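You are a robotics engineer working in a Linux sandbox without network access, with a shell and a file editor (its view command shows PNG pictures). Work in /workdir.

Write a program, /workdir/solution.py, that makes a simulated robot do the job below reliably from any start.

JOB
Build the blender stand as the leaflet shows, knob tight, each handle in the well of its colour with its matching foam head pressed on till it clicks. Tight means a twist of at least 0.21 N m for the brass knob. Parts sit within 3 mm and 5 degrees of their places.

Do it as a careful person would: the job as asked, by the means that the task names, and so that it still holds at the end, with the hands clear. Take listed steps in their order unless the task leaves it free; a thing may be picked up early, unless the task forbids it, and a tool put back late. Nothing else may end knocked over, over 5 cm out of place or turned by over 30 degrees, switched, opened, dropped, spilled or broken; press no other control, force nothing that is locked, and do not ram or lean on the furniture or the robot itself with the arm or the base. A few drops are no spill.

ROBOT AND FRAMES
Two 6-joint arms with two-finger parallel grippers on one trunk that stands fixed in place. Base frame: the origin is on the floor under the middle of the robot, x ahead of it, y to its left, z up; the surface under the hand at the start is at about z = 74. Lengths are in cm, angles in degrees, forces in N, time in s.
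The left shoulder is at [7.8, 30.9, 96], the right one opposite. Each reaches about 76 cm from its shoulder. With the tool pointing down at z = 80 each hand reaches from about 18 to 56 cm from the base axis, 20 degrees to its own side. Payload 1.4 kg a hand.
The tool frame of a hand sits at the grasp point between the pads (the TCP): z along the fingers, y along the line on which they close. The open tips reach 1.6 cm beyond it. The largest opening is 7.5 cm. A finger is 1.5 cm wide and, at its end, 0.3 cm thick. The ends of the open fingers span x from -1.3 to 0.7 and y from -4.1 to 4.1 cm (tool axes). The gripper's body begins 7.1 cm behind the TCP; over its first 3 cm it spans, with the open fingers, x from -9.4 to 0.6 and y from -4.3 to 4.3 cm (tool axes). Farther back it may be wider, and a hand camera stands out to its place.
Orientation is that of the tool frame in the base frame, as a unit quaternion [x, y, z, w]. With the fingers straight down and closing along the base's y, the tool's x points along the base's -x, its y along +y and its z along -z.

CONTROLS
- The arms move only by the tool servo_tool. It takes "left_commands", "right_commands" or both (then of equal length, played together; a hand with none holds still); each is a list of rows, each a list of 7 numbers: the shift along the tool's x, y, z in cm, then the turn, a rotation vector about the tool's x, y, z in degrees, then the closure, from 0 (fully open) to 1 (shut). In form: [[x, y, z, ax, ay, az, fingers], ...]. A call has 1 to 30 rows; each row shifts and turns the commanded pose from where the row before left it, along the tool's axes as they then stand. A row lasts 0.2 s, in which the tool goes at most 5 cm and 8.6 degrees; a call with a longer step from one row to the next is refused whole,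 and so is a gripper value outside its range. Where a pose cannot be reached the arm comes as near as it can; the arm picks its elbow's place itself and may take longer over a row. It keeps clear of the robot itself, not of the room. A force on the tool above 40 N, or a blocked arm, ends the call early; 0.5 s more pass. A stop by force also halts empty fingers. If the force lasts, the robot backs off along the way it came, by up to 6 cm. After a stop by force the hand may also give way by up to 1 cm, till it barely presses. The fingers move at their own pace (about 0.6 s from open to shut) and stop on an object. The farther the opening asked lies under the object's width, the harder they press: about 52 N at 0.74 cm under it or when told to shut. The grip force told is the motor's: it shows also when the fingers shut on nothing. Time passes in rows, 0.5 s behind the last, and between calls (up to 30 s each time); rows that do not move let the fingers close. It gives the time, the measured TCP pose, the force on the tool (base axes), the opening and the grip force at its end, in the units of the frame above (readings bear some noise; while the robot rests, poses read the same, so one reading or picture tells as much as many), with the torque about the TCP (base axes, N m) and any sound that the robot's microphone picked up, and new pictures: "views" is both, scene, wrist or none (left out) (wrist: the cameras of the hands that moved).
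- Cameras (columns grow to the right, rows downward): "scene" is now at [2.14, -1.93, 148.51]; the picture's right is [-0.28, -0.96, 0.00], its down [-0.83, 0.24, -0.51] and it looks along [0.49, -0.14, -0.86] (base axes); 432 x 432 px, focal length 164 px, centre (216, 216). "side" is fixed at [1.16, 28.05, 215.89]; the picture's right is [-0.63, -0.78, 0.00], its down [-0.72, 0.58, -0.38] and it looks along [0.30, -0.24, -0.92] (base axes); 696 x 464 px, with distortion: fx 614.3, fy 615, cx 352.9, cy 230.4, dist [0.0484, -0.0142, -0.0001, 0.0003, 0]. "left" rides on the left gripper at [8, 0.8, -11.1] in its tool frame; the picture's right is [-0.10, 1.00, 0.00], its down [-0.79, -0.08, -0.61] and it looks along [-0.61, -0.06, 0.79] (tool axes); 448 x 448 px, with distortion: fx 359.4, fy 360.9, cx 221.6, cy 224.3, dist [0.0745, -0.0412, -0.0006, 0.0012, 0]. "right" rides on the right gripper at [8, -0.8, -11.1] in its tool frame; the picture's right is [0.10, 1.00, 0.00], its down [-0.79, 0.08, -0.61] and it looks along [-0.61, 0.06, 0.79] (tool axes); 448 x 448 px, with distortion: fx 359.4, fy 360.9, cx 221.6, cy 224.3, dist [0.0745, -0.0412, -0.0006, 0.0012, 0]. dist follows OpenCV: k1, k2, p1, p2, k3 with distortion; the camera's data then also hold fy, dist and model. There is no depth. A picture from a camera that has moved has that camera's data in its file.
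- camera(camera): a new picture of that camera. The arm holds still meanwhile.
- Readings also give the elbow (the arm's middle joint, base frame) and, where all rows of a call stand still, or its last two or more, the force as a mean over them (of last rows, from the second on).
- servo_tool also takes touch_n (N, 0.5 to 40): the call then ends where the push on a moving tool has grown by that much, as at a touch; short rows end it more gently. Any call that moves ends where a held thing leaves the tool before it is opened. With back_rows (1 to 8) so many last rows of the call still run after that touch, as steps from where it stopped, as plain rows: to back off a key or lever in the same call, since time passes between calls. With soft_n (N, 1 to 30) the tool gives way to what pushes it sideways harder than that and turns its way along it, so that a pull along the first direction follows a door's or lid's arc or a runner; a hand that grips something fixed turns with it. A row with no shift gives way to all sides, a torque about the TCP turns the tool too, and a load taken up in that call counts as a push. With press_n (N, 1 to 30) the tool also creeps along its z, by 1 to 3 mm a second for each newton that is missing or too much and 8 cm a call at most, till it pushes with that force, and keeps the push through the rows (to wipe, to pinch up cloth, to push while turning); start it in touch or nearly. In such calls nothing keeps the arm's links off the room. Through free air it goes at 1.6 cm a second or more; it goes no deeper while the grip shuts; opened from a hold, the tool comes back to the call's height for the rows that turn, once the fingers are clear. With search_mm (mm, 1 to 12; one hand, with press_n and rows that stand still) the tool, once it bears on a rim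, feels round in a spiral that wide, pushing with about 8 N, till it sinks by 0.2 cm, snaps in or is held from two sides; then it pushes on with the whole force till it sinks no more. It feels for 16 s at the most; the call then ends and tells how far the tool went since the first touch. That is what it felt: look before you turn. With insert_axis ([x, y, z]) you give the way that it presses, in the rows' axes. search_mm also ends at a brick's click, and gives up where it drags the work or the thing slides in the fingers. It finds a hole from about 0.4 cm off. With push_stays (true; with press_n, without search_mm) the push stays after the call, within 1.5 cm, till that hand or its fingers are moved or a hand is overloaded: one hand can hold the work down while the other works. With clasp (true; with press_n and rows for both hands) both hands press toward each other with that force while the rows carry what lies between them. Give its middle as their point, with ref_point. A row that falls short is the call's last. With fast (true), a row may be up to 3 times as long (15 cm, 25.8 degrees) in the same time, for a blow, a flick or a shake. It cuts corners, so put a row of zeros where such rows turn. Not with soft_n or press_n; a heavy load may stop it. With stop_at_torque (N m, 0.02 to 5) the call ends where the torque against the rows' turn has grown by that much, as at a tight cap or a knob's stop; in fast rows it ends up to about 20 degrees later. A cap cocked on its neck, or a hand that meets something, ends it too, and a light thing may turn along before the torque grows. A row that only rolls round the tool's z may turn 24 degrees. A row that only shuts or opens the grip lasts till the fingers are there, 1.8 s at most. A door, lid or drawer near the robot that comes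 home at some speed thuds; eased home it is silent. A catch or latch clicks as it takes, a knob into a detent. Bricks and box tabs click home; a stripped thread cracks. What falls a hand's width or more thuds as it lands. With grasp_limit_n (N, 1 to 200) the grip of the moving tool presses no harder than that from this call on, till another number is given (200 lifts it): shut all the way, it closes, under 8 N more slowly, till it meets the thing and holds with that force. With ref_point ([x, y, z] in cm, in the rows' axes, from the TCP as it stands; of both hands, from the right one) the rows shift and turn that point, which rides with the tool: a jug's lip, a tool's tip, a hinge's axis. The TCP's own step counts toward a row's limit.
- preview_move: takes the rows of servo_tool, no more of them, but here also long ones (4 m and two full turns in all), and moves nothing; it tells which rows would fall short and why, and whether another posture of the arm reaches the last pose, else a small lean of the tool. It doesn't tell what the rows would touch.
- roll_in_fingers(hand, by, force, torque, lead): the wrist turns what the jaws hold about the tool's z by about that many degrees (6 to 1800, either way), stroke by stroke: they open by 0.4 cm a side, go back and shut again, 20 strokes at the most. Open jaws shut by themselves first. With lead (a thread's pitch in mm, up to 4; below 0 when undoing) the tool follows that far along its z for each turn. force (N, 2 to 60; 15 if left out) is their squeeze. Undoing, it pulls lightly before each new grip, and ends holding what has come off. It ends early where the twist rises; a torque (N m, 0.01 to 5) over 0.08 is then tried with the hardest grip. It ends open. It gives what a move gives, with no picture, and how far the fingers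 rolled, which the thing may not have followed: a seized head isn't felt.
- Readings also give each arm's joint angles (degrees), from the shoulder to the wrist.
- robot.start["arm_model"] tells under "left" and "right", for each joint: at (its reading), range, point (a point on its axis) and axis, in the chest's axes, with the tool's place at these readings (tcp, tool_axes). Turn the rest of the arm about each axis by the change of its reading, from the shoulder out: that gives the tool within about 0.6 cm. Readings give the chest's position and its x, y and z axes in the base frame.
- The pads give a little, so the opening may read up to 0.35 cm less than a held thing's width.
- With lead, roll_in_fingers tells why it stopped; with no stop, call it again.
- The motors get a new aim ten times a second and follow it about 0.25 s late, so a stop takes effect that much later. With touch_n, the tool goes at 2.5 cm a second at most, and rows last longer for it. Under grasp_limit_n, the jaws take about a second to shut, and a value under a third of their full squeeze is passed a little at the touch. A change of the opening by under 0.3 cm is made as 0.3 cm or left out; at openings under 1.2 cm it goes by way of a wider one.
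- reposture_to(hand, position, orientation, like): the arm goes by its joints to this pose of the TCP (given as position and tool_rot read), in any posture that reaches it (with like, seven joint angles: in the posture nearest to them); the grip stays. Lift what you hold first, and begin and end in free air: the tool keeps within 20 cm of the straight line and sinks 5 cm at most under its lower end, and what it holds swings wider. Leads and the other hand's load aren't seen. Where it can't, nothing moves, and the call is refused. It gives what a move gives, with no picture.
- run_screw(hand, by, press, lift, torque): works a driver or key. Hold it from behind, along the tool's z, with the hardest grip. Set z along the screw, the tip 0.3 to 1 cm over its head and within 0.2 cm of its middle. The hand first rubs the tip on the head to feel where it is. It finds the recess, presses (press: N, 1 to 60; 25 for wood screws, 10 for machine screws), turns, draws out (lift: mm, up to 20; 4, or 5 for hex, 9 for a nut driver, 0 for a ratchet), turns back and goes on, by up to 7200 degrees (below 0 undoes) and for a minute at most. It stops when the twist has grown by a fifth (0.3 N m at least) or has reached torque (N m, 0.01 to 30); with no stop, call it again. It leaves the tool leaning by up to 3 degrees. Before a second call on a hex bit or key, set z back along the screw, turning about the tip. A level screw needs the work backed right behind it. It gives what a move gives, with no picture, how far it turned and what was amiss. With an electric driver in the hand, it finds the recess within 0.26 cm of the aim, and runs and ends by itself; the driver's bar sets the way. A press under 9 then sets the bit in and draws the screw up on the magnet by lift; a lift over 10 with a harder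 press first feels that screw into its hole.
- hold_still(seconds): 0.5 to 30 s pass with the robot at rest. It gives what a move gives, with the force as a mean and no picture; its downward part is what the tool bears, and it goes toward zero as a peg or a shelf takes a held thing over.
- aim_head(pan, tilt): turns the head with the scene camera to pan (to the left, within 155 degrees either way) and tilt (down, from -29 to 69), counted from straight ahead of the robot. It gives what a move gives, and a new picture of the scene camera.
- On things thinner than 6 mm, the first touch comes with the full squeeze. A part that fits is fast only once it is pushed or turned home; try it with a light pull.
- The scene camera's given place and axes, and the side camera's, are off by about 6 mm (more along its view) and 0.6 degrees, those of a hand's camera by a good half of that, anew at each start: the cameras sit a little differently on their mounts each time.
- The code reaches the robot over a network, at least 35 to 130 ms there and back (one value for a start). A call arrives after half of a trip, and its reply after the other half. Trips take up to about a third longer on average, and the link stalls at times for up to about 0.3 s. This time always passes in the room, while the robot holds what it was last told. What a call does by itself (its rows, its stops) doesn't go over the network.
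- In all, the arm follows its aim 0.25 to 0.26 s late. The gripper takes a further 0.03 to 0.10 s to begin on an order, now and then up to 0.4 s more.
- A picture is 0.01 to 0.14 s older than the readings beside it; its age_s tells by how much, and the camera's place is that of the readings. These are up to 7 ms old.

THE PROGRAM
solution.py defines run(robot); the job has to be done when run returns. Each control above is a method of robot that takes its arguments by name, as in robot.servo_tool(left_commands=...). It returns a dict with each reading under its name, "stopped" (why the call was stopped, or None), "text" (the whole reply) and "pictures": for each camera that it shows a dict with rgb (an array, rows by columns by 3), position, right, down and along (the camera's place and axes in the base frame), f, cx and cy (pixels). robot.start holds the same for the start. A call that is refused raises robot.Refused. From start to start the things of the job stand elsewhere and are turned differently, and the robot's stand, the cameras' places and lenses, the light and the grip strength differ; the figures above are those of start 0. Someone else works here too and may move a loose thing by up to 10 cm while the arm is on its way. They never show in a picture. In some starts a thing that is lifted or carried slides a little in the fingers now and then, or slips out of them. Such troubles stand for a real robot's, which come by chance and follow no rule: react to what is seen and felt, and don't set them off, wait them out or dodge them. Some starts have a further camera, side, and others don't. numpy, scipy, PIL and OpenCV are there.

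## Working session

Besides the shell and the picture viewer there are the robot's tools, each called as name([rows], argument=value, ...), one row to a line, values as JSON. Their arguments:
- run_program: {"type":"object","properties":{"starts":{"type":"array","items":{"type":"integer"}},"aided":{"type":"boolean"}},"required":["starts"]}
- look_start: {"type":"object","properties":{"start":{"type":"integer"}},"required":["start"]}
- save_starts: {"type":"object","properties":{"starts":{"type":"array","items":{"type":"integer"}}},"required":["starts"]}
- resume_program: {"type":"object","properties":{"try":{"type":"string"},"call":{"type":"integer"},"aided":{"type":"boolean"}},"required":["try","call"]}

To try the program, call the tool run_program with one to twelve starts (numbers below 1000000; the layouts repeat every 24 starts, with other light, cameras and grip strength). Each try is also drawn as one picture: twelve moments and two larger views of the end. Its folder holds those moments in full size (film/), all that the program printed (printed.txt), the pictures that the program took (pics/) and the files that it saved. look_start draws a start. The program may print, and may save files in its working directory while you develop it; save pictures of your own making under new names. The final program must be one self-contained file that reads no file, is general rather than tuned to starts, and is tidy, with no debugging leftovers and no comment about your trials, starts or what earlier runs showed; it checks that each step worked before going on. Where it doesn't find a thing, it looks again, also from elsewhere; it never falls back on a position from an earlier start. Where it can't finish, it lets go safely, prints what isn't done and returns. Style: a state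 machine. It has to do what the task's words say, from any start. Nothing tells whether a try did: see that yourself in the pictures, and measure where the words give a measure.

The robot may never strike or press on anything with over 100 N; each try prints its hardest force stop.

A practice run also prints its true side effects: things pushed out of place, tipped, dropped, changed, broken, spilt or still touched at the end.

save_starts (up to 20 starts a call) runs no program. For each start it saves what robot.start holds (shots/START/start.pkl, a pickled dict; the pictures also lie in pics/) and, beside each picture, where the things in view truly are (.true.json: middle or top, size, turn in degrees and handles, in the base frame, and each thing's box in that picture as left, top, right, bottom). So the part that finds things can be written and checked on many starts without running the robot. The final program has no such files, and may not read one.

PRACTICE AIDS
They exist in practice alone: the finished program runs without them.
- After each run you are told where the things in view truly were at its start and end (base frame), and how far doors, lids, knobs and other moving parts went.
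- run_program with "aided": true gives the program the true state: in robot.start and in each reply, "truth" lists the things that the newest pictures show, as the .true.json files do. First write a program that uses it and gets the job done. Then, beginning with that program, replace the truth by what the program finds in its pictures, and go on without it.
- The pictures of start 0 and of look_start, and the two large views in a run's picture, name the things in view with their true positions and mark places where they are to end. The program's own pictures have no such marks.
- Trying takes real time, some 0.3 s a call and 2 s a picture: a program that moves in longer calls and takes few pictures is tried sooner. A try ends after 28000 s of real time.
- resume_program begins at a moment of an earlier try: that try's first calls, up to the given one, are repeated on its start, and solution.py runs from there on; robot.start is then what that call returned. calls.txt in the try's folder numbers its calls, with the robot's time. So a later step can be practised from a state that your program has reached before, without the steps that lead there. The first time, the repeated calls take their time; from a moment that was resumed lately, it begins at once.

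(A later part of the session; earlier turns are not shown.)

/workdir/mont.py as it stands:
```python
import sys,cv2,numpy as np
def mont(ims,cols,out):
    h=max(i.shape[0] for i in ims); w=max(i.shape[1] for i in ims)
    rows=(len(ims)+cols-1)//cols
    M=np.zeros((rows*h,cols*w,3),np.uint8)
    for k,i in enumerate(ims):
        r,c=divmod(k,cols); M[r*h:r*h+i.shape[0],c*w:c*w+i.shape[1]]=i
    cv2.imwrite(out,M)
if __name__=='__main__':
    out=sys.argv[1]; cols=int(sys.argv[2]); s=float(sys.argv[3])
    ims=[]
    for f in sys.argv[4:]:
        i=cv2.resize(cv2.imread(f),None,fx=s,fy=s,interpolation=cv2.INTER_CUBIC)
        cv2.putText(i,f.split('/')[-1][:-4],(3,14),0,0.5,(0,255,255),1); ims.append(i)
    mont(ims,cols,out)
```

View /workdir/v/a.png

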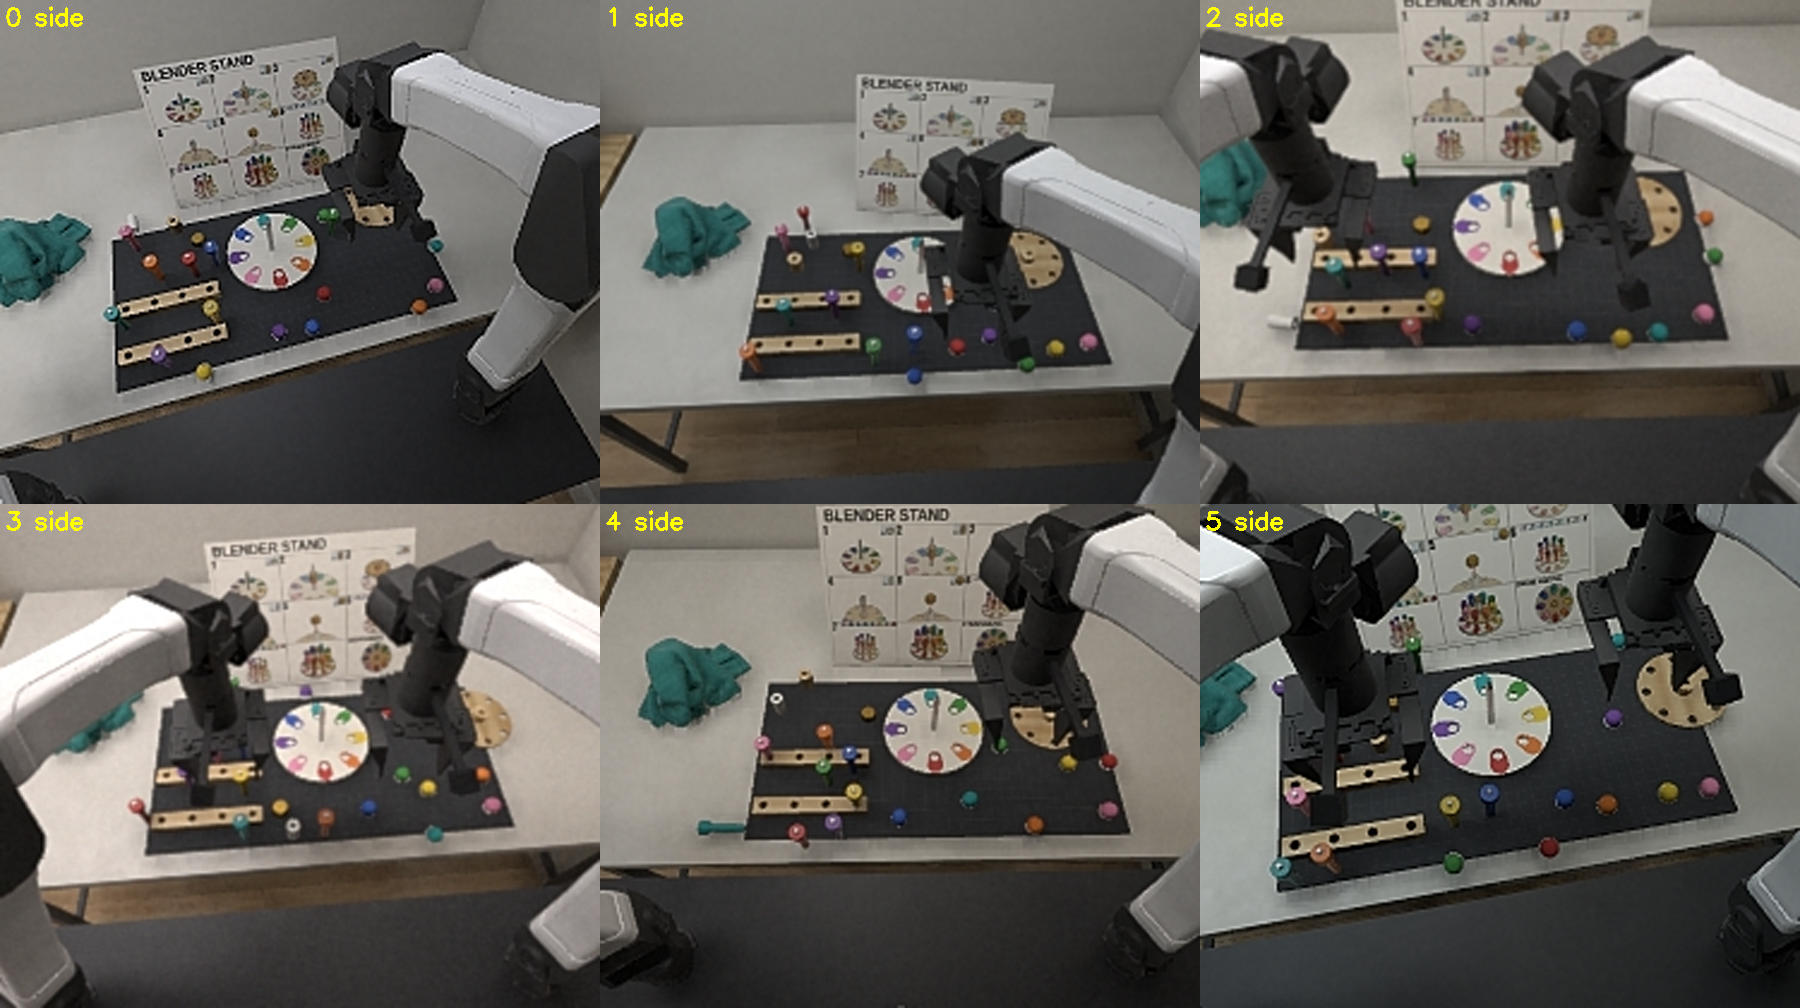

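View /workdir/v/b.png

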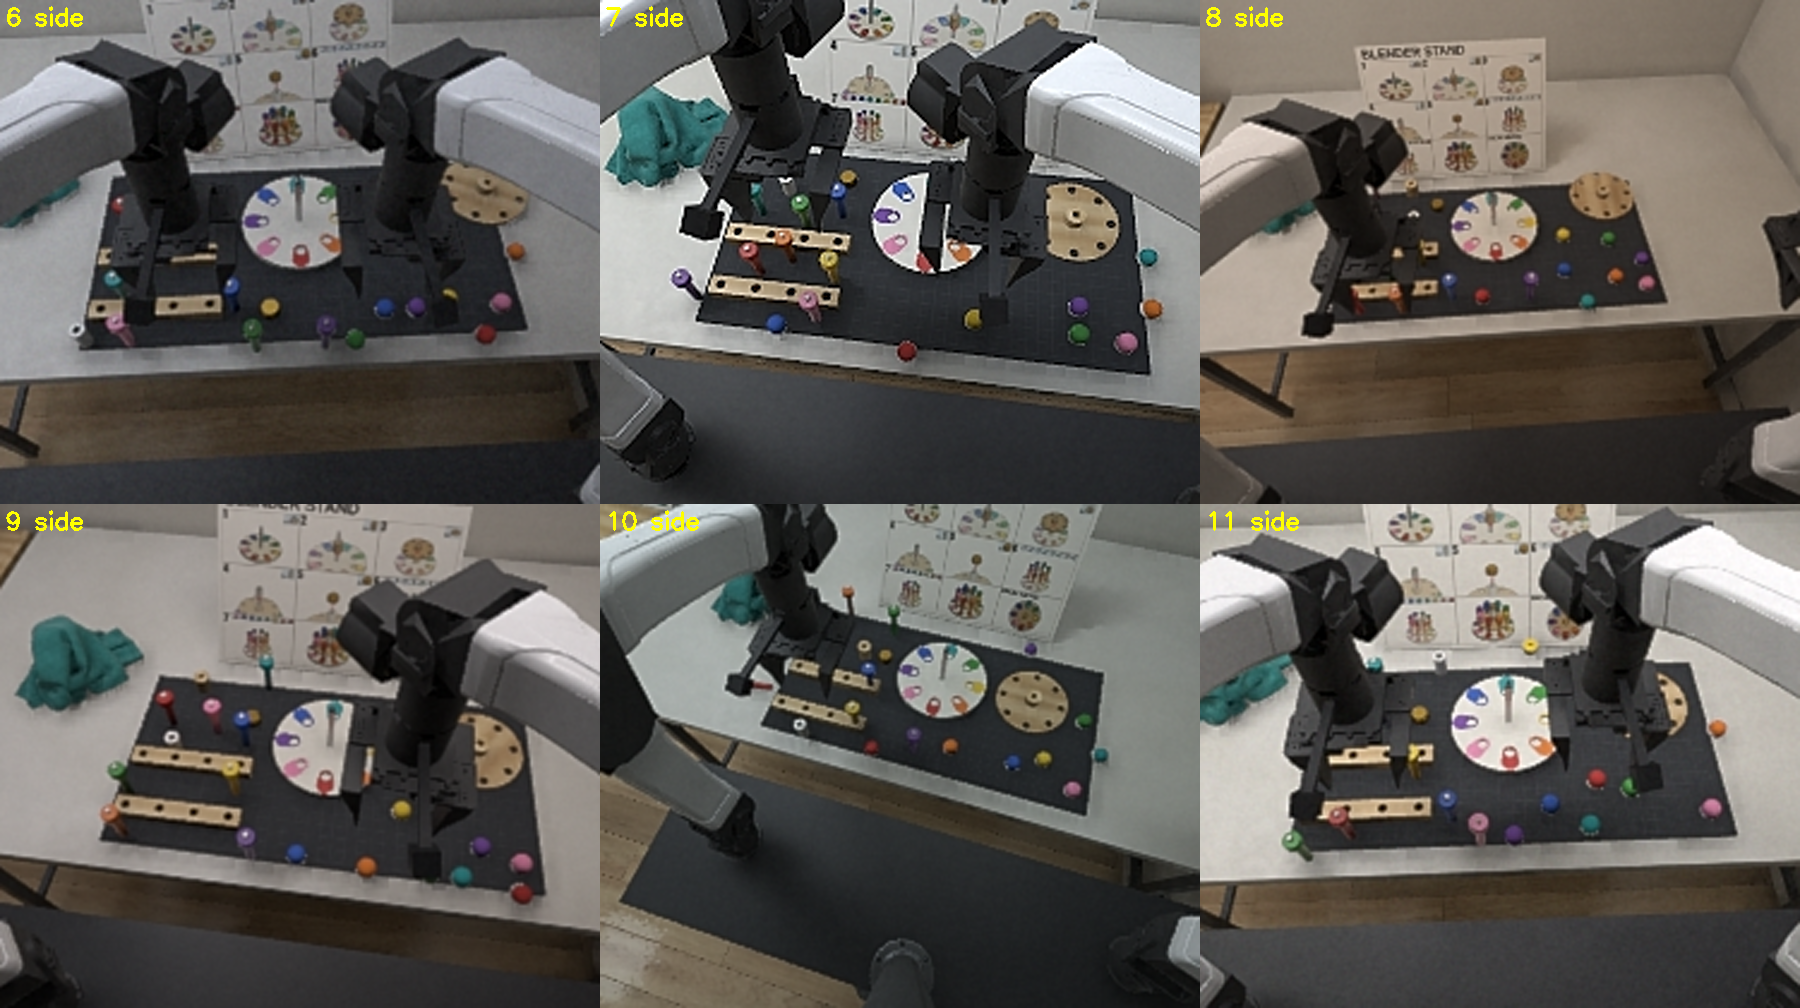

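```bash
cd /workdir; python3 - <<'E'
import cv2,os,json,pickle,glob
import numpy as np
from collections import defaultdict
allp=defaultdict(list)
for s in range(24):
    T={}
    for f in glob.glob(f'shots/{s}/pics/*.true.json'):
        for t in json.load(open(f))['things']: T[t['name']]=t
    d=pickle.load(open(f'shots/{s}/start.pkl','rb'))
    sc=d['pictures']['scene']
    print(s,len(T),'L',d['left_position'],'R',d['right_position'],'chest',d['chest position'],'cam',sc['position'],'f',sc['f'],d['pictures']['left']['f'],'side' in d['pictures'])
    print('    ',[(n,t['centre'],t['tilt'],t['yaw']) for n,t in T.items() if t['tilt']>0])
    for n,t in T.items(): allp[n].append(t['centre'])
for n,p in allp.items():
    p=np.array(p); print(n,len(p),p.min(0),p.max(0))
E
```

```text
0 16 L [27.37, 43.61, 96.93] R [32.63, -22.23, 97.08] chest [-0.01, 0.0, 95.99] cam [  2.14  -1.93 148.51] f 163.6 359.4 True
     [('slim sleeve', [62.0, 22.0, 75.1], 90, 93.0), ('yellow foam head', [24.1, 11.0, 75.6], 27, 77.0)]
1 16 L [26.09, 45.8, 101.17] R [31.27, -11.83, 97.12] chest [0.01, -0.01, 95.99] cam [  3.26  -0.43 149.49] f 178.8 359.4 True
     [('orange foam head', [58.2, -47.0, 75.4], 107, 177.0)]
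2 16 L [33.66, 21.11, 97.06] R [31.63, -11.26, 97.1] chest [0.0, -0.01, 96.01] cam [  2.45  -0.18 148.55] f 207.6 359.4 True
     [('slim sleeve', [34.6, 34.5, 75.1], 90, -7.0), ('orange foam head', [52.5, -37.2, 75.6], 22, 114.0), ('green foam head', [44.6, -36.8, 75.7], 28, 99.0)]
3 16 L [32.4, 8.87, 97.12] R [29.29, -16.03, 100.84] chest [0.0, 0.03, 96.0] cam [  2.52  -0.62 148.64] f 178.4 359.4 True
     [('holed disc', [54.8, -41.1, 76.0], 6, -176.0)]
4 16 L [27.18, 44.44, 100.85] R [29.51, -15.74, 100.52] chest [-0.0, 0.01, 95.99] cam [ 2.0800e+00 -1.0000e-01  1.4819e+02] f 177.5 359.4 True
     [('teal blender handle', [27.1, 31.3, 75.1], 84, -13.0)]
5 16 L [26.38, 7.44, 101.47] R [32.49, -22.55, 101.18] chest [0.01, 0.0, 96.01] cam [  2.    -1.18 148.21] f 220.3 359.4 True
     [('red foam head', [24.1, -11.8, 75.6], 27, 112.0), ('green foam head', [24.2, 2.1, 75.7], 28, 54.0)]
6 16 L [31.55, 11.0, 97.13] R [31.25, -12.2, 97.09] chest [-0.0, -0.02, 96.0] cam [  2.64  -0.26 148.75] f 219.4 359.4 True
     [('red foam head', [34.0, -29.0, 75.6], 24, 156.0), ('orange foam head', [48.5, -37.3, 75.5], 20, 69.0), ('green foam head', [34.1, -9.5, 75.6], 27, -22.0)]
7 16 L [28.48, 17.63, 102.74] R [27.25, -3.25, 97.11] chest [-0.01, 0.0, 96.0] cam [  2.01   0.78 148.16] f 209.9 359.4 True
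     [('red foam head', [23.8, 4.2, 75.6], 22, 153.0), ('orange foam head', [35.0, -31.8, 75.7], 27, -176.0)]
8 16 L [29.95, 14.7, 99.86] R [27.03, -44.56, 99.16] chest [0.02, 0.01, 96.0] cam [  2.81  -0.57 148.94] f 171.4 359.4 True
     []
9 16 L [23.58, 48.7, 96.95] R [26.91, -5.79, 100.31] chest [0.01, 0.0, 95.99] cam [  2.56   0.95 148.72] f 213.7 359.4 True
     [('red foam head', [29.3, -27.1, 75.7], 30, -92.0)]
10 16 L [29.52, 26.5, 97.05] R [29.64, -40.04, 96.94] chest [-0.0, 0.01, 96.01] cam [  1.27   1.79 147.72] f 164.3 359.4 True
     [('red blender handle', [38.5, 47.5, 75.1], 84, 60.0)]
11 16 L [29.78, 15.2, 97.1] R [31.32, -11.74, 97.14] chest [0.0, 0.01, 95.98] cam [  2.41  -0.25 148.51] f 214.9 359.4 True
     [('orange foam head', [48.7, -37.2, 75.6], 21, -78.0), ('yellow foam head', [68.0, -6.8, 75.2], 173, -74.0)]
12 16 L [33.09, 21.88, 97.06] R [32.0, -10.05, 97.09] chest [-0.0, 0.02, 96.0] cam [  2.52   0.28 148.62] f 222.6 359.4 True
     [('green blender handle', [62.3, 21.1, 77.5], 51, 126.0), ('orange foam head', [34.3, -32.0, 75.6], 24, -56.0)]
13 16 L [28.46, 42.02, 96.8] R [29.03, -16.54, 100.44] chest [-0.01, -0.01, 95.99] cam [  1.04  -2.68 147.81] f 162.7 359.4 True
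     []
14 16 L [24.76, 47.76, 99.4] R [31.06, -12.39, 97.14] chest [0.03, -0.0, 96.0] cam [  2.35  -0.5  148.46] f 195.7 359.4 True
     [('slim sleeve', [66.2, 2.8, 75.1], 90, -76.0), ('orange foam head', [50.9, -36.8, 75.7], 30, 178.0)]
15 16 L [25.23, 47.14, 101.07] R [31.78, -10.67, 97.12] chest [-0.01, 0.01, 96.01] cam [  2.82   0.78 148.99] f 195.4 359.4 True
     []
16 16 L [32.19, 23.29, 102.5] R [31.81, -10.22, 97.14] chest [0.0, 0.01, 96.02] cam [  2.85   0.72 149.01] f 220.5 359.4 True
     []
17 16 L [29.21, 40.8, 99.42] R [33.14, -21.49, 97.11] chest [0.01, 0.02, 96.01] cam [  1.37  -1.3  147.71] f 220.1 359.4 True
     [('holed disc', [51.6, -46.2, 76.0], 6, 92.0), ('slim sleeve', [61.1, 2.9, 76.1], 51, -160.0), ('orange foam head', [40.1, -47.2, 75.6], 22, 105.0)]
18 16 L [26.68, 44.68, 96.93] R [34.33, -19.61, 97.1] chest [0.01, 0.01, 96.0] cam [  1.68  -0.85 147.89] f 177.4 359.4 True
     [('orange foam head', [24.5, -36.9, 75.6], 26, -31.0), ('yellow foam head', [23.8, -11.4, 75.6], 22, 111.0)]
19 16 L [29.36, 15.9, 102.17] R [31.32, -11.7, 97.11] chest [0.0, -0.0, 96.0] cam [  2.3   -0.32 148.4 ] f 187.2 359.4 True
     [('yellow foam head', [43.9, -41.8, 75.7], 28, 175.0)]
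20 16 L [30.45, 25.5, 101.87] R [27.04, -3.84, 97.14] chest [-0.0, -0.0, 96.0] cam [  2.3    0.25 148.4 ] f 209.9 359.4 True
     [('orange foam head', [43.8, -32.0, 75.6], 24, -97.0), ('yellow foam head', [29.1, -22.7, 75.6], 27, -99.0)]
21 16 L [26.41, 7.71, 101.93] R [32.2, -22.92, 97.07] chest [0.0, -0.02, 96.0] cam [  1.91  -1.85 148.27] f 180.5 359.4 True
     [('orange foam head', [24.2, -27.3, 75.7], 28, -12.0), ('green foam head', [23.8, -12.8, 75.6], 21, -120.0)]
22 16 L [32.09, 9.85, 97.09] R [34.43, -19.47, 97.09] chest [0.0, 0.01, 95.99] cam [  2.48  -1.5  148.73] f 210.7 359.4 True
     [('red foam head', [33.7, -6.6, 75.5], 20, -15.0), ('orange foam head', [35.6, -47.3, 75.5], 20, -104.0), ('green foam head', [33.7, -18.3, 75.6], 20, -86.0)]
23 16 L [28.32, 42.48, 96.83] R [29.78, -15.17, 97.12] chest [-0.02, 0.01, 96.01] cam [  1.32  -0.67 147.59] f 187.2 359.4 True
     []
thick spacer 24 [37.  -0.5 76.5] [73.4 34.9 76.5]
holed disc 24 [ 46.4 -46.2  76. ] [ 69.3 -11.7  76. ]
slim sleeve 24 [25.2  0.  75.1] [73.1 34.5 76.8]
red blender handle 24 [24.  -4.  75.1] [75.  47.5 79. ]
orange blender handle 24 [25.2 -5.7 79. ] [66.8 33.5 79. ]
yellow blender handle 24 [29.3 -8.4 79. ] [62.6 22.3 79. ]
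green blender handle 24 [ 26.2 -20.9  77.5] [63.3 34.6 79. ]
teal blender handle 24 [25.6  1.1 75.1] [70.3 37.9 79. ]
blue blender handle 24 [ 29.7 -14.   79. ] [58.2 22.3 79. ]
purple blender handle 24 [25.3 -8.2 78.2] [58.5 37.8 79. ]
pink blender handle 24 [25.8  2.9 78.2] [72.5 39.7 79. ]
brass knob 24 [29.7 -3.7 75.8] [68.  23.  75.8]
red foam head 24 [ 23.8 -40.9  75.5] [57.7 17.5 75.9]
orange foam head 24 [ 24.2 -47.3  75.4] [73.9  2.2 75.9]
yellow foam head 24 [ 23.8 -41.8  75.2] [68.6 11.  75.9]
green foam head 24 [ 23.8 -36.8  75.6] [55.8  2.1 75.9]
```

```bash
cd /workdir; python3 - <<'E'
import cv2,os,json
from mont import mont
ims=[]
for s in range(12,24):
    im=cv2.imread(f'shots/{s}/pics/000_scene.png')[110:320,90:340]
    im=cv2.resize(im,None,fx=2.4,fy=2.4,interpolation=cv2.INTER_CUBIC)
    cv2.putText(im,str(s),(5,25),0,0.8,(0,255,255),2)
    ims.append(im)
mont(ims[:6],3,'v/a.png');mont(ims[6:],3,'v/b.png')
E
```

```text
(no output)
```

View /workdir/v/a.png

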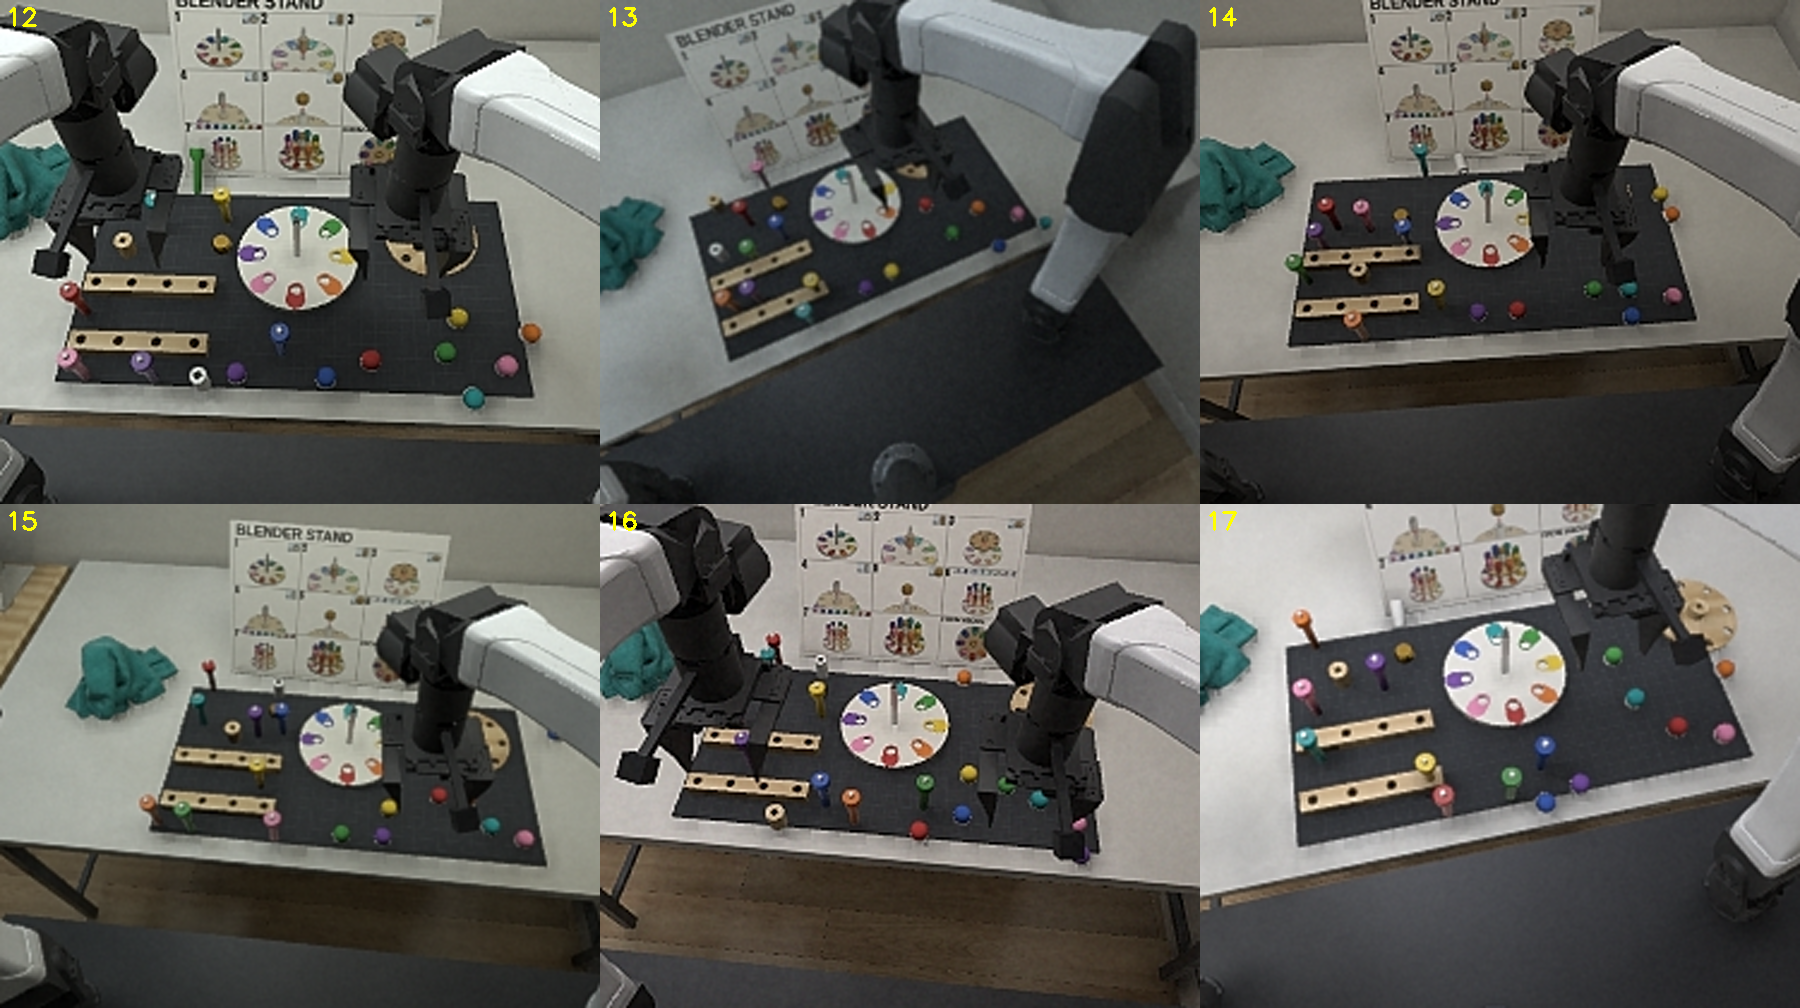

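View /workdir/v/b.png

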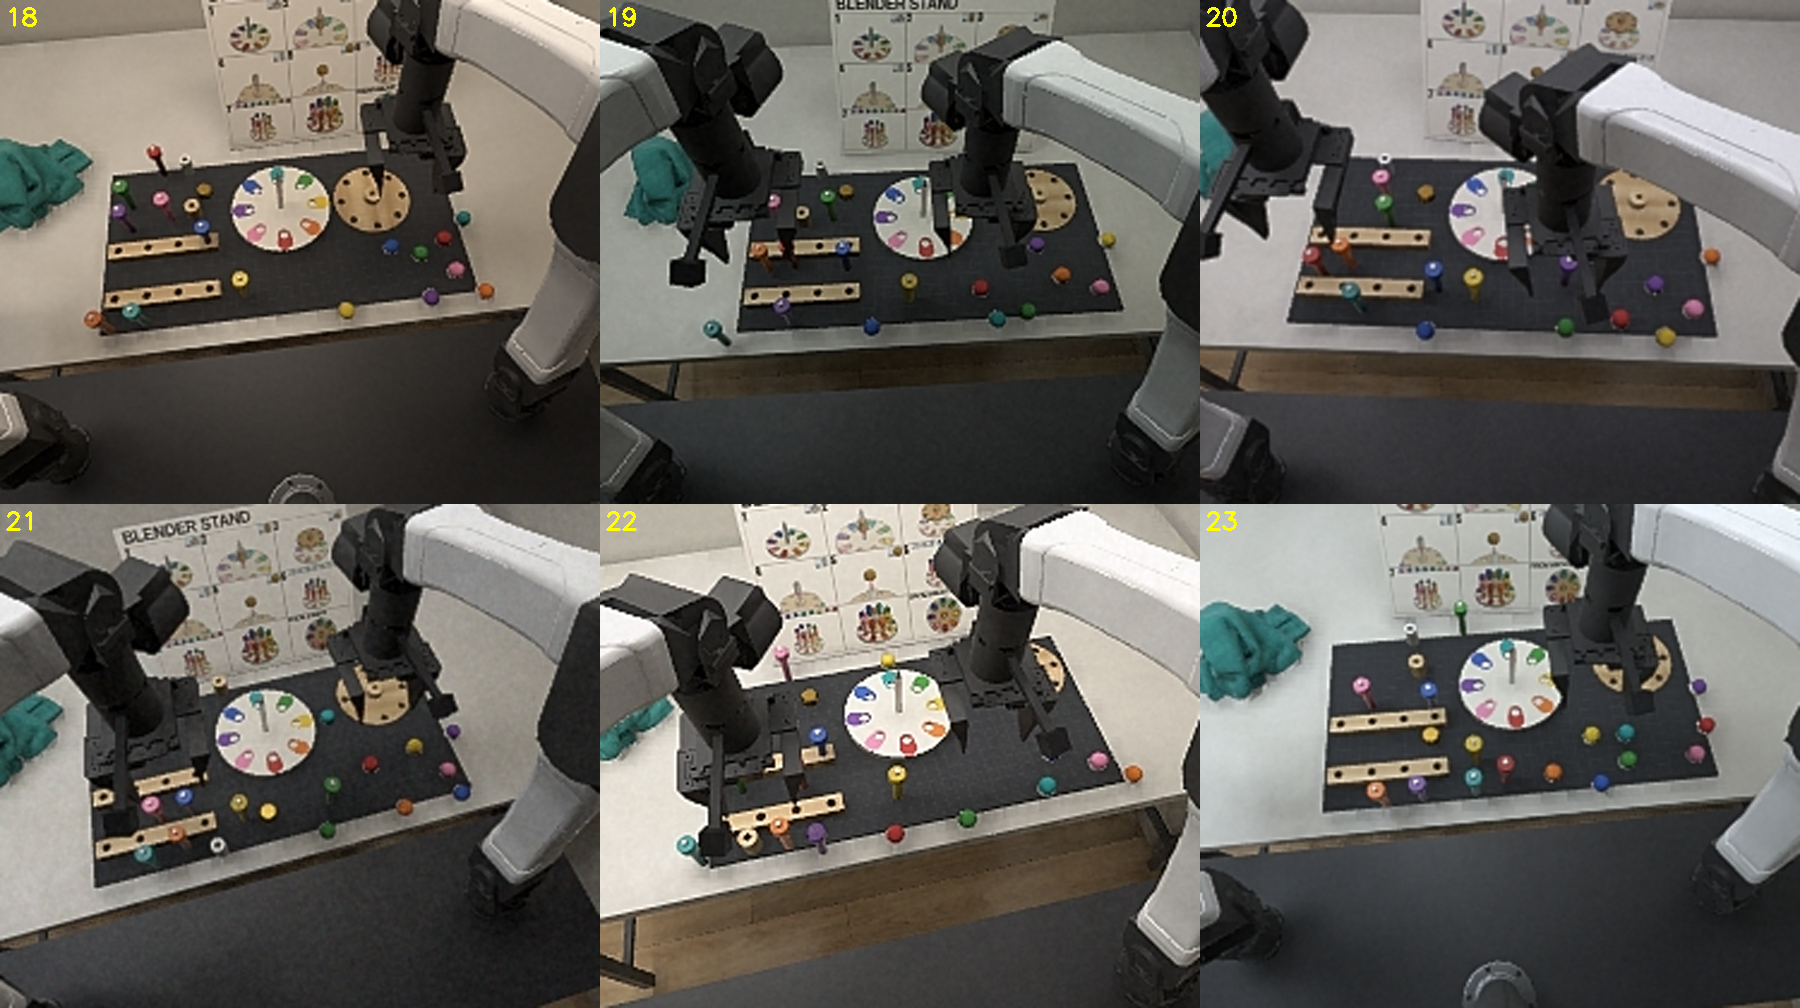

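```bash
cd /workdir; mkdir -p dev; cat > dev/lib0.py <<'E'
import math, pickle
import numpy as np, cv2
from scipy.spatial.transform import Rotation as Rot
np.set_printoptions(precision=2, suppress=True, linewidth=160)
DOWN=np.array([[-1.,0,0],[0,1,0],[0,0,-1]])
def RZ(a): return Rot.from_euler('z',a,degrees=True).as_matrix()
def RY(a): return Rot.from_euler('y',a,degrees=True).as_matrix()
def RX(a): return Rot.from_euler('x',a,degrees=True).as_matrix()
def ori(yaw,tilt,roll=0): return RZ(yaw)@RY(-tilt)@DOWN@RZ(roll)
class Bot:
    def __init__(s,robot):
        s.r=robot; s.last=robot.start; s.log=[]; s.g={'left':0,'right':0}; s.rec('start',robot.start)
    def rec(s,tag,rep):
        s.log.append((tag,dict(rep)))
        if 'left_position' in rep: s.last=rep
        return rep
    def pose(s,h):
        return np.array(s.last[h+'_position'],float),Rot.from_quat(s.last[h+'_tool_rot']).as_matrix()
    def rows(s,h,p,R,step=3.0,ang=7.0,g=None,p0R0=None):
        p0,R0=p0R0 or s.pose(h)
        rv=Rot.from_matrix(R0.T@R).as_rotvec()
        n=max(1,math.ceil(max(np.linalg.norm(p-p0)/step,np.degrees(np.linalg.norm(rv))/ang)))
        out=[]
        for i in range(n):
            Ri=R0@Rot.from_rotvec(rv*i/n).as_matrix()
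            out.append([*map(float,Ri.T@(p-p0)/n),*map(float,np.degrees(rv)/n),s.g[h] if g is None else g])
        return out
    def go(s,h,p,R,tag='',views=None,step=3.0,ang=7.0,**kw):
        p=np.array(p,float)
        rows=s.rows(h,p,R,step,ang)
        while rows:
            k=dict(kw); k[h+'_commands']=rows[:30]; rows=rows[30:]
            if views and not rows: k['views']=views
            rep=s.rec(tag,s.r.servo_tool(**k))
        q,Q=s.pose(h)
        print(tag,h,'err',q-p,np.degrees(Rot.from_matrix(Q@R.T).as_rotvec()),'F',rep[h+'_wrist_force'],'t',rep['t'],rep['stopped'])
        return rep
    def grip(s,h,g,tag='grip',**kw):
        s.g[h]=g; kw[h+'_commands']=[[0,0,0,0,0,0,g]]
        rep=s.rec(tag,s.r.servo_tool(**kw)); print(tag,rep[h+'_finger_gap'],rep[h+'_gripper_force'],s.pose(h)[0],rep['t']); return rep
    def cam(s,c,tag='cam'):
        return s.rec(tag,s.r.camera(camera=c))
    def save(s):
        pickle.dump(s.log,open('log.pkl','wb'))
E
cat > dev/e1.py <<'E'
def run(robot):
    b=Bot(robot)
    try:
        print(robot.start.keys())
        r=b.go('right',[40,-14,102],ori(15,45),'leaf1',views='wrist'); print(r['text']); print(r.keys())
        b.go('right',[40,-14,102],ori(15,45),'leaf1b')
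        b.go('right',[40,-14,102],ori(15,45),'leaf1c')
        for y in (-18,-8,2):
            b.go('right',[55,y,106],ori(5,62),'leaf',views='wrist')
            b.go('right',[55,y,97],ori(5,62),'leaf',views='wrist')
        b.go('right',[45,-8,100],ori(20,30),'base',views='wrist')
        b.go('right',[48,-7,92],ori(20,20),'base',views='wrist')
        b.go('right',[43,-9,90],ori(20,40),'base',views='wrist')
        b.go('right',[45,-20,95],ori(10,30),'up')
        b.go('right',[55,-33,86],ori(0,20),'disc',views='wrist')
        b.go('right',[45,-25,95],ori(10,30),'up')
        b.go('right',[43,-21,87],ori(10,50),'handle',views='wrist')
        b.go('right',[35,-25,92],ori(10,20),'up')
        b.go('right',[31,-15,80],ori(30,30),'head',views='wrist')
        b.go('right',[30,-40,100],ori(0,10),'park')
        b.go('left',[45,25,98],ori(-10,30),'l')
        b.go('left',[57,12,86],ori(-15,25),'spacer',views='wrist')
        b.go('left',[57,14,92],ori(-15,25),'l')
        b.go('left',[63,22,88],ori(-10,30),'sleeve',views='wrist')
        b.go('left',[45,30,100],ori(-10,30),'l')
        r=b.go('left',[25,45,100],ori(0,10),'park',views='both'); print(r['text'])
        r=b.rec('head',robot.aim_head(pan=0,tilt=55)); print(r['text'])
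        r=b.cam('left'); print(r['text'],r.keys())
        r=robot.preview_move(left_commands=b.rows('left',np.array([75,20,80.]),ori(0,0),400,300)); print(r)
    finally:
        b.save()
E
cat dev/lib0.py dev/e1.py > solution.py
```

```text
(no output)
```

run_program(starts=[0], aided=true)

```text
start 0: the program ran to its end; ended at 45 s after 28 calls; force stops 0; side effects: none; picture: runs/003_start0/film.png
truly, at the start (base frame, cm): thick spacer middle [58.0, 12.4, 76.5], turned -167.0 degrees; holed disc middle [53.6, -33.3, 76.0], turned -173.0 degrees; slim sleeve middle [62.0, 22.0, 75.1], turned 93.0 degrees; red blender handle middle [44.9, 9.5, 79.0], turned -31.0 degrees; orange blender handle middle [46.1, 16.8, 79.0], turned 43.0 degrees; yellow blender handle middle [33.4, 6.9, 79.0], turned -60.0 degrees; green blender handle middle [47.5, -20.9, 79.0], turned -90.0 degrees; teal blender handle middle [37.1, 24.4, 79.0], turned -38.0 degrees; blue blender handle middle [46.3, 5.0, 79.0], turned 1.0 degrees; purple blender handle middle [27.2, 16.8, 79.0], turned 7.0 degrees; pink blender handle middle [54.8, 21.2, 79.0], turned 71.0 degrees; brass knob middle [53.0, 8.0, 75.8], turned -90.0 degrees; red foam head middle [33.3, -14.9, 75.9], turned 134.0 degrees; orange foam head middle [25.4, -32.4, 75.9], turned 82.0 degrees; yellow foam head middle [24.1, 11.0, 75.6], turned 77.0 degrees; green foam head middle [52.0, -20.6, 75.9], turned -126.0 degrees
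truly, at the end (base frame, cm): thick spacer middle [58.0, 12.4, 76.5], turned -167.0 degrees; holed disc middle [53.6, -33.3, 76.0], turned -173.0 degrees; slim sleeve middle [62.0, 22.0, 75.1], turned 93.0 degrees; red blender handle middle [44.9, 9.5, 79.0], turned -31.0 degrees; orange blender handle middle [46.1, 16.8, 79.0], turned 43.0 degrees; yellow blender handle middle [33.4, 6.9, 79.0], turned -60.0 degrees; green blender handle middle [47.5, -20.9, 79.0], turned -90.0 degrees; teal blender handle middle [37.1, 24.4, 79.0], turned -38.0 degrees; blue blender handle middle [46.3, 5.0, 79.0], turned 1.0 degrees; purple blender handle middle [27.2, 16.8, 79.0], turned 7.0 degrees; pink blender handle middle [54.8, 21.2, 79.0], turned 71.0 degrees; brass knob middle [53.0, 8.0, 75.8], turned -90.0 degrees; red foam head middle [33.3, -14.9, 75.9], turned 134.0 degrees; orange foam head middle [25.4, -32.4, 75.9], turned 82.0 degrees; yellow foam head middle [24.1, 11.0, 75.6], turned 77.0 degrees; green foam head middle [52.0, -20.6, 75.9], turned -126.0 degrees
 short by 24.3 cm and 4.0 degrees; no clear posture reaches the last pose from here)', 'left hand would fall short': 'row 1 (row 1: joint 4 at its end (1 is at the shoulder); short by 24.3 cm and 4.0 degrees; no clear posture reaches the last pose from here)', 'truth': [{'name': 'thick spacer', 'centre': [58.0, 12.4, 76.5], 'size': [2.8, 2.8, 3.4], 'yaw': -167.0, 'tilt': 0, 'foot_top_z': [74.8, 78.2]}, {'name': 'holed disc', 'centre': [53.6, -33.3, 76.0], 'size': [15.0, 15.0, 2.4], 'yaw': -173.0, 'tilt': 0, 'foot_top_z': [74.8, 77.2]}, {'name': 'slim sleeve', 'centre': [62.0, 22.0, 75.1], 'size': [2.2, 2.2, 4.0], 'yaw': 93.0, 'tilt': 90, 'foot_top_z': [73.6, 76.6]}, {'name': 'red blender handle', 'centre':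 [44.9, 9.5, 79.0], 'size': [2.6, 2.5, 8.5], 'yaw': -31.0, 'tilt': 0, 'foot_top_z': [74.8, 83.3]}, {'name': 'orange blender handle', 'centre': [46.1, 16.8, 79.0], 'size': [2.6, 2.5, 8.5], 'yaw': 43.0, 'tilt': 0, 'foot_top_z': [74.8, 83.3]}, {'name': 'yellow blender handle', 'centre': [33.4, 6.9, 79.0], 'size': [2.6, 2.5, 8.5], 'yaw': -60.0, 'tilt': 0, 'foot_top_z': [74.8, 83.3]}, {'name': 'green blender handle', 'centre': [47.5, -20.9, 79.0], 'size': [2.6, 2.5, 8.5], 'yaw': -90.0, 'tilt': 0, 'foot_top_z': [74.8, 83.3]}, {'name': 'teal blender handle', 'centre': [37.1, 24.4, 79.0], 'size': [2.6, 2.5, 8.5], 'yaw': -38.0, 'tilt': 0, 'foot_top_z': [74.8, 83.3]}, {'name': 'blue blender handle', 'centre': [46.3, 5.0, 79.0], 'size': [2.6, 2.5, 8.5], 'yaw': 1.0, 'tilt': 0, 'foot_top_z': [74.8, 83.3]}, {'name': 'purple blender handle', 'centre': [27.2, 16.8, 79.0], 'size': [2.6, 2.5, 8.5], 'yaw': 7.0, 'tilt': 0, 'foot_top_z': [74.8, 83.3]}, {'name': 'pink blender handle', 'centre': [54.8, 21.2, 79.0], 'size': [2.6, 2.5, 8.5], 'yaw': 71.0, 'tilt': 0, 'foot_top_z': [74.8, 83.3]}, {'name': 'brass knob', 'centre': [53.0, 8.0, 75.8], 'size': [3.0, 3.0, 2.0], 'yaw': -90.0, 'tilt': 0, 'foot_top_z': [74.8, 76.8]}, {'name': 'red foam head', 'centre': [33.3, -14.9, 75.9], 'size': [2.8, 2.8, 2.3], 'yaw': 134.0, 'tilt': 0, 'foot_top_z': [74.8, 77.1]}, {'name': 'orange foam head', 'centre': [25.4, -32.4, 75.9], 'size': [2.8, 2.8, 2.3], 'yaw': 82.0, 'tilt': 0, 'foot_top_z': [74.8, 77.1]}, {'name': 'yellow foam head', 'centre': [24.1, 11.0, 75.6], 'size': [2.8, 2.8, 2.3], 'yaw': 77.0, 'tilt': 27, 'foot_top_z': [73.8, 77.4]}, {'name': 'green foam head', 'centre': [52.0, -20.6, 75.9], 'size': [2.8, 2.8, 2.3], 'yaw': -126.0, 'tilt': 0, 'foot_top_z': [74.8, 77.1]}], 'pictures': {}}
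```

```bash
cd /workdir; ls runs runs/003_start0 runs/003_start0/pics | head -70; cut -c1-400 runs/003_start0/printed.txt | head -150
```

```text
runs:
003_start0

runs/003_start0:
calls.txt
film
film.png
log.pkl
pics
printed.txt
solution.py

runs/003_start0/pics:
000_left.json
000_left.png
000_right.json
000_right.png
000_scene.json
000_scene.png
000_side.json
000_side.png
001_right.json
001_right.png
004_right.json
004_right.png
006_right.json
006_right.png
007_right.json
007_right.png
008_right.json
008_right.png
009_right.json
009_right.png
011_right.json
011_right.png
012_right.json
012_right.png
013_right.json
013_right.png
014_right.json
014_right.png
017_right.json
017_right.png
020_right.json
020_right.png
022_right.json
022_right.png
026_left.json
026_left.png
029_left.json
029_left.png
031_left.json
031_left.png
031_scene.json
031_scene.png
032_scene.json
032_scene.png
033_left.json
033_left.png
dict_keys(['stopped', 'text', 't', 'left_position', 'left_tool_rot', 'left_wrist_force', 'left_ft_torque', 'left_finger_gap', 'left_gripper_force', 'left_joint angles', 'left_elbow', 'right_position', 'right_tool_rot', 'right_wrist_force', 'right_ft_torque', 'right_finger_gap', 'right_gripper_force', 'right_joint angles', 'right_elbow', 'chest position', 'chest axes', 'head pan, tilt', 'truth', 'p
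leaf1 right err [-0.53 -0.13 -0.5 ] [ 0.12  2.44 -0.14] F [3.8, 1.3, 2.7] t 2.0 None
t: 2.0
left_position: [27.36, 43.62, 96.93]
left_tool_rot: [-0.005, 1.0, 0.001, -0.005]
left_wrist_force: [0.2, 0.8, -0.2]
left_ft_torque: [0.02, 0.03, 0.01]
left_finger_gap: 7.51
left_gripper_force: 0.1
left_joint angles: [-27.7, 4.8, 0.0, 102.2, 73.5, 90.4, -27.1]
left_elbow: [9.71, 31.99, 122.29]
right_position: [39.47, -14.13, 101.5]
right_tool_rot: [-0.118, 0.924, 0.053, 0.36]
right_wrist_force: [3.8, 1.3, 2.7]
right_ft_torque: [0.07, 0.1, 0.0]
right_finger_gap: 7.51
right_gripper_force: 0.0
right_joint angles: [27.9, -6.6, 0.0, 110.4, 34.2, 98.2, 10.1]
right_elbow: [5.1, -30.49, 122.2]
right joints allow a turn about the tool's z of: [110.0, -130.0]
chest position: [-0.01, 0.0, 95.99]
chest axes: [[1.0, 0.0, 0.0], [0.0, 1.0, 0.0], [0.0, 0.0, 1.0]]
head pan, tilt: [-16.0, 59.5]
dict_keys(['stopped', 'text', 't', 'left_position', 'left_tool_rot', 'left_wrist_force', 'left_ft_torque', 'left_finger_gap', 'left_gripper_force', 'left_joint angles', 'left_elbow', 'right_position', 'right_tool_rot', 'right_wrist_force', 'right_ft_torque', 'right_finger_gap', 'right_gripper_force', 'right_joint angles', 'right_elbow', "right joints allow a turn about the tool's z of", 'chest pos
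leaf1b right err [0.33 0.19 0.22] [ 0.2  -1.17  0.19] F [4.4, 1.4, 3.1] t 2.9 None
leaf1c right err [0.39 0.12 0.3 ] [ 0.2  -1.58  0.06] F [3.8, 2.8, 1.6] t 3.7 None
leaf right err [-0.4  -0.32 -0.37] [-0.44  1.41 -0.15] F [-5.9, -1.3, -3.3] t 5.7 None
leaf right err [-0.2   0.02 -0.32] [-0.35  1.16  0.17] F [1.1, 0.2, 2.0] t 7.0 None
leaf right err [0.43 0.56 1.24] [ 0.8  -3.59  1.28] F [-5.1, -3.0, -3.6] t 8.7 None
leaf right err [-1.   -0.85 -0.61] [-1.79  2.63 -0.65] F [0.4, 0.6, 3.0] t 10.2 None
leaf right err [0.64 0.38 0.89] [ 2.11 -2.45  0.35] F [-6.6, -5.7, -3.3] t 11.8 None
leaf right err [-0.67 -0.85 -0.66] [-1.89  2.27 -0.46] F [-0.3, -0.3, 3.6] t 13.3 None
base right err [ 0.9   0.41 -0.33] [ 1.26 -2.95 -2.29] F [-0.3, 0.7, -3.1] t 14.9 None
base right err [-0.87 -0.09  0.1 ] [-0.05  0.68  0.83] F [-7.3, -4.1, -2.2] t 16.2 None
base right err [-1.24 -0.5  -0.62] [-1.65  4.75  1.44] F [3.7, 0.5, -0.1] t 17.4 None
up right err [1.1  0.29 0.45] [ 1.53 -4.52 -1.38] F [-1.4, 0.2, -3.4] t 19.1 None
disc right err [-0.06  0.22  0.15] [-0.36 -0.17  0.05] F [-7.3, -0.6, -1.3] t 21.1 None
up right err [-0.5  -0.37 -0.15] [-0.03  1.76  0.6 ] F [3.8, -0.2, 1.3] t 23.0 None
handle right err [-0.97  0.14 -0.41] [-0.62  2.94  1.36] F [0.1, -0.8, 2.5] t 24.4 None
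up right err [1.74 0.26 0.34] [ 1.   -6.24 -1.98] F [-2.8, 0.8, -2.6] t 25.9 None
head right err [-2.28 -0.67 -0.15] [-1.4   4.2   1.05] F [0.8, -0.2, 2.0] t 27.7 None
park right err [ 0.46  0.14 -0.47] [ 1.54 -2.17 -0.56] F [-3.9, 2.3, -2.7] t 30.8 None
l left err [-0.68  0.04 -0.28] [-0.18  1.27 -0.89] F [-5.2, 0.2, -2.9] t 33.2 None
spacer left err [1.62 0.19 0.7 ] [-0.36 -2.49  0.27] F [-8.4, 2.6, 0.1] t 35.5 None
l left err [-0.23 -0.03 -0.47] [0.66 0.6  1.24] F [3.6, -1.0, -0.8] t 36.7 None
sleeve left err [-0.49  0.19  0.17] [0.37 1.39 0.21] F [-11.9, 2.0, -1.4] t 38.2 None
l left err [ 0.83  0.13 -0.28] [-0.4  -1.41 -0.05] F [5.8, -0.3, 2.1] t 40.5 None
park left err [0.09 0.21 0.21] [-0.02 -0.33  0.23] F [3.0, 2.6, 2.1] t 42.9 None
t: 42.9
left_position: [25.09, 45.21, 100.21]
left_tool_rot: [-0.002, 0.996, 0.0, 0.09]
left_wrist_force: [3.0, 2.6, 2.1]
left_ft_torque: [-0.02, -0.12, 0.05]
left_finger_gap: 7.51
left_gripper_force: 0.1
left_joint angles: [-36.6, -5.8, 0.0, 104.1, 73.5, 83.9, -36.0]
left_elbow: [5.5, 29.59, 122.3]
right_position: [30.39, -39.85, 99.58]
right_tool_rot: [0.006, 0.995, 0.012, 0.103]
right_wrist_force: [-2.6, 0.2, -0.4]
right_ft_torque: [0.02, -0.05, -0.02]
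right_finger_gap: 7.51
right_gripper_force: 0.0
right_joint angles: [-22.2, -2.6, 0.0, 102.6, 69.5, 84.3, -20.9]
right_elbow: [6.71, -30.31, 122.38]
left joints allow a turn about the tool's z of: [80.0, -170.0]
chest position: [-0.01, 0.0, 95.99]
chest axes: [[1.0, 0.0, 0.0], [0.0, 1.0, 0.0], [0.0, 0.0, 1.0]]
head pan, tilt: [-16.0, 59.5]
t: 44.2
left_position: [24.85, 45.19, 100.21]
left_tool_rot: [0.003, 0.996, 0.0, 0.086]
left_wrist_force: [3.4, 2.0, 2.9]
left_ft_torque: [0.01, -0.05, 0.05]
left_finger_gap: 7.51
left_gripper_force: 0.1
left_joint angles: [-36.8, -6.0, 0.0, 104.2, 73.8, 84.0, -36.8]
left_elbow: [5.42, 29.59, 122.29]
right_position: [30.39, -39.85, 99.58]
right_tool_rot: [0.006, 0.995, 0.012, 0.103]
right_wrist_force: [-1.2, -0.2, -1.1]
right_ft_torque: [0.05, -0.06, -0.02]
right_finger_gap: 7.51
right_gripper_force: 0.0
right_joint angles: [-22.2, -2.6, 0.0, 102.6, 69.5, 84.3, -20.9]
right_elbow: [6.71, -30.31, 122.38]
chest position: [-0.01, 0.0, 95.99]
chest axes: [[1.0, 0.0, 0.0], [0.0, 1.0, 0.0], [0.0, 0.0, 1.0]]
head pan, tilt: [0.0, 55.0]
taken dict_keys(['stopped', 'text', 'taken', 'truth', 'pictures'])
{'stopped': None, 'text': 'left hand would fall short: row 1 (row 1: joint 4 at its end (1 is at the shoulder); short by 24.3 cm and 4.0 degrees; no clear posture reaches the last pose from here)', 'left hand would fall short': 'row 1 (row 1: joint 4 at its end (1 is at the shoulder); short by 24.3 cm and 4.0 degrees; no clear posture reaches the last pose from here)', 'truth': [{'name': 'thick sp
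```

```bash
cd /workdir; python3 - <<'E'
import cv2,pickle
from mont import mont
L=pickle.load(open('runs/003_start0/log.pkl','rb'))
ims=[]
for tag,r in L:
    if tag=='leaf':
        im=r['pictures']['right']['rgb'][::-1,::-1,::-1]
        ims.append(cv2.resize(im[80:],None,fx=1.5,fy=1.5,interpolation=cv2.INTER_CUBIC))
mont([ims[i] for i in (4,2,0,5,3,1)],3,'v/a.png')
E
```

```text
(no output)
```

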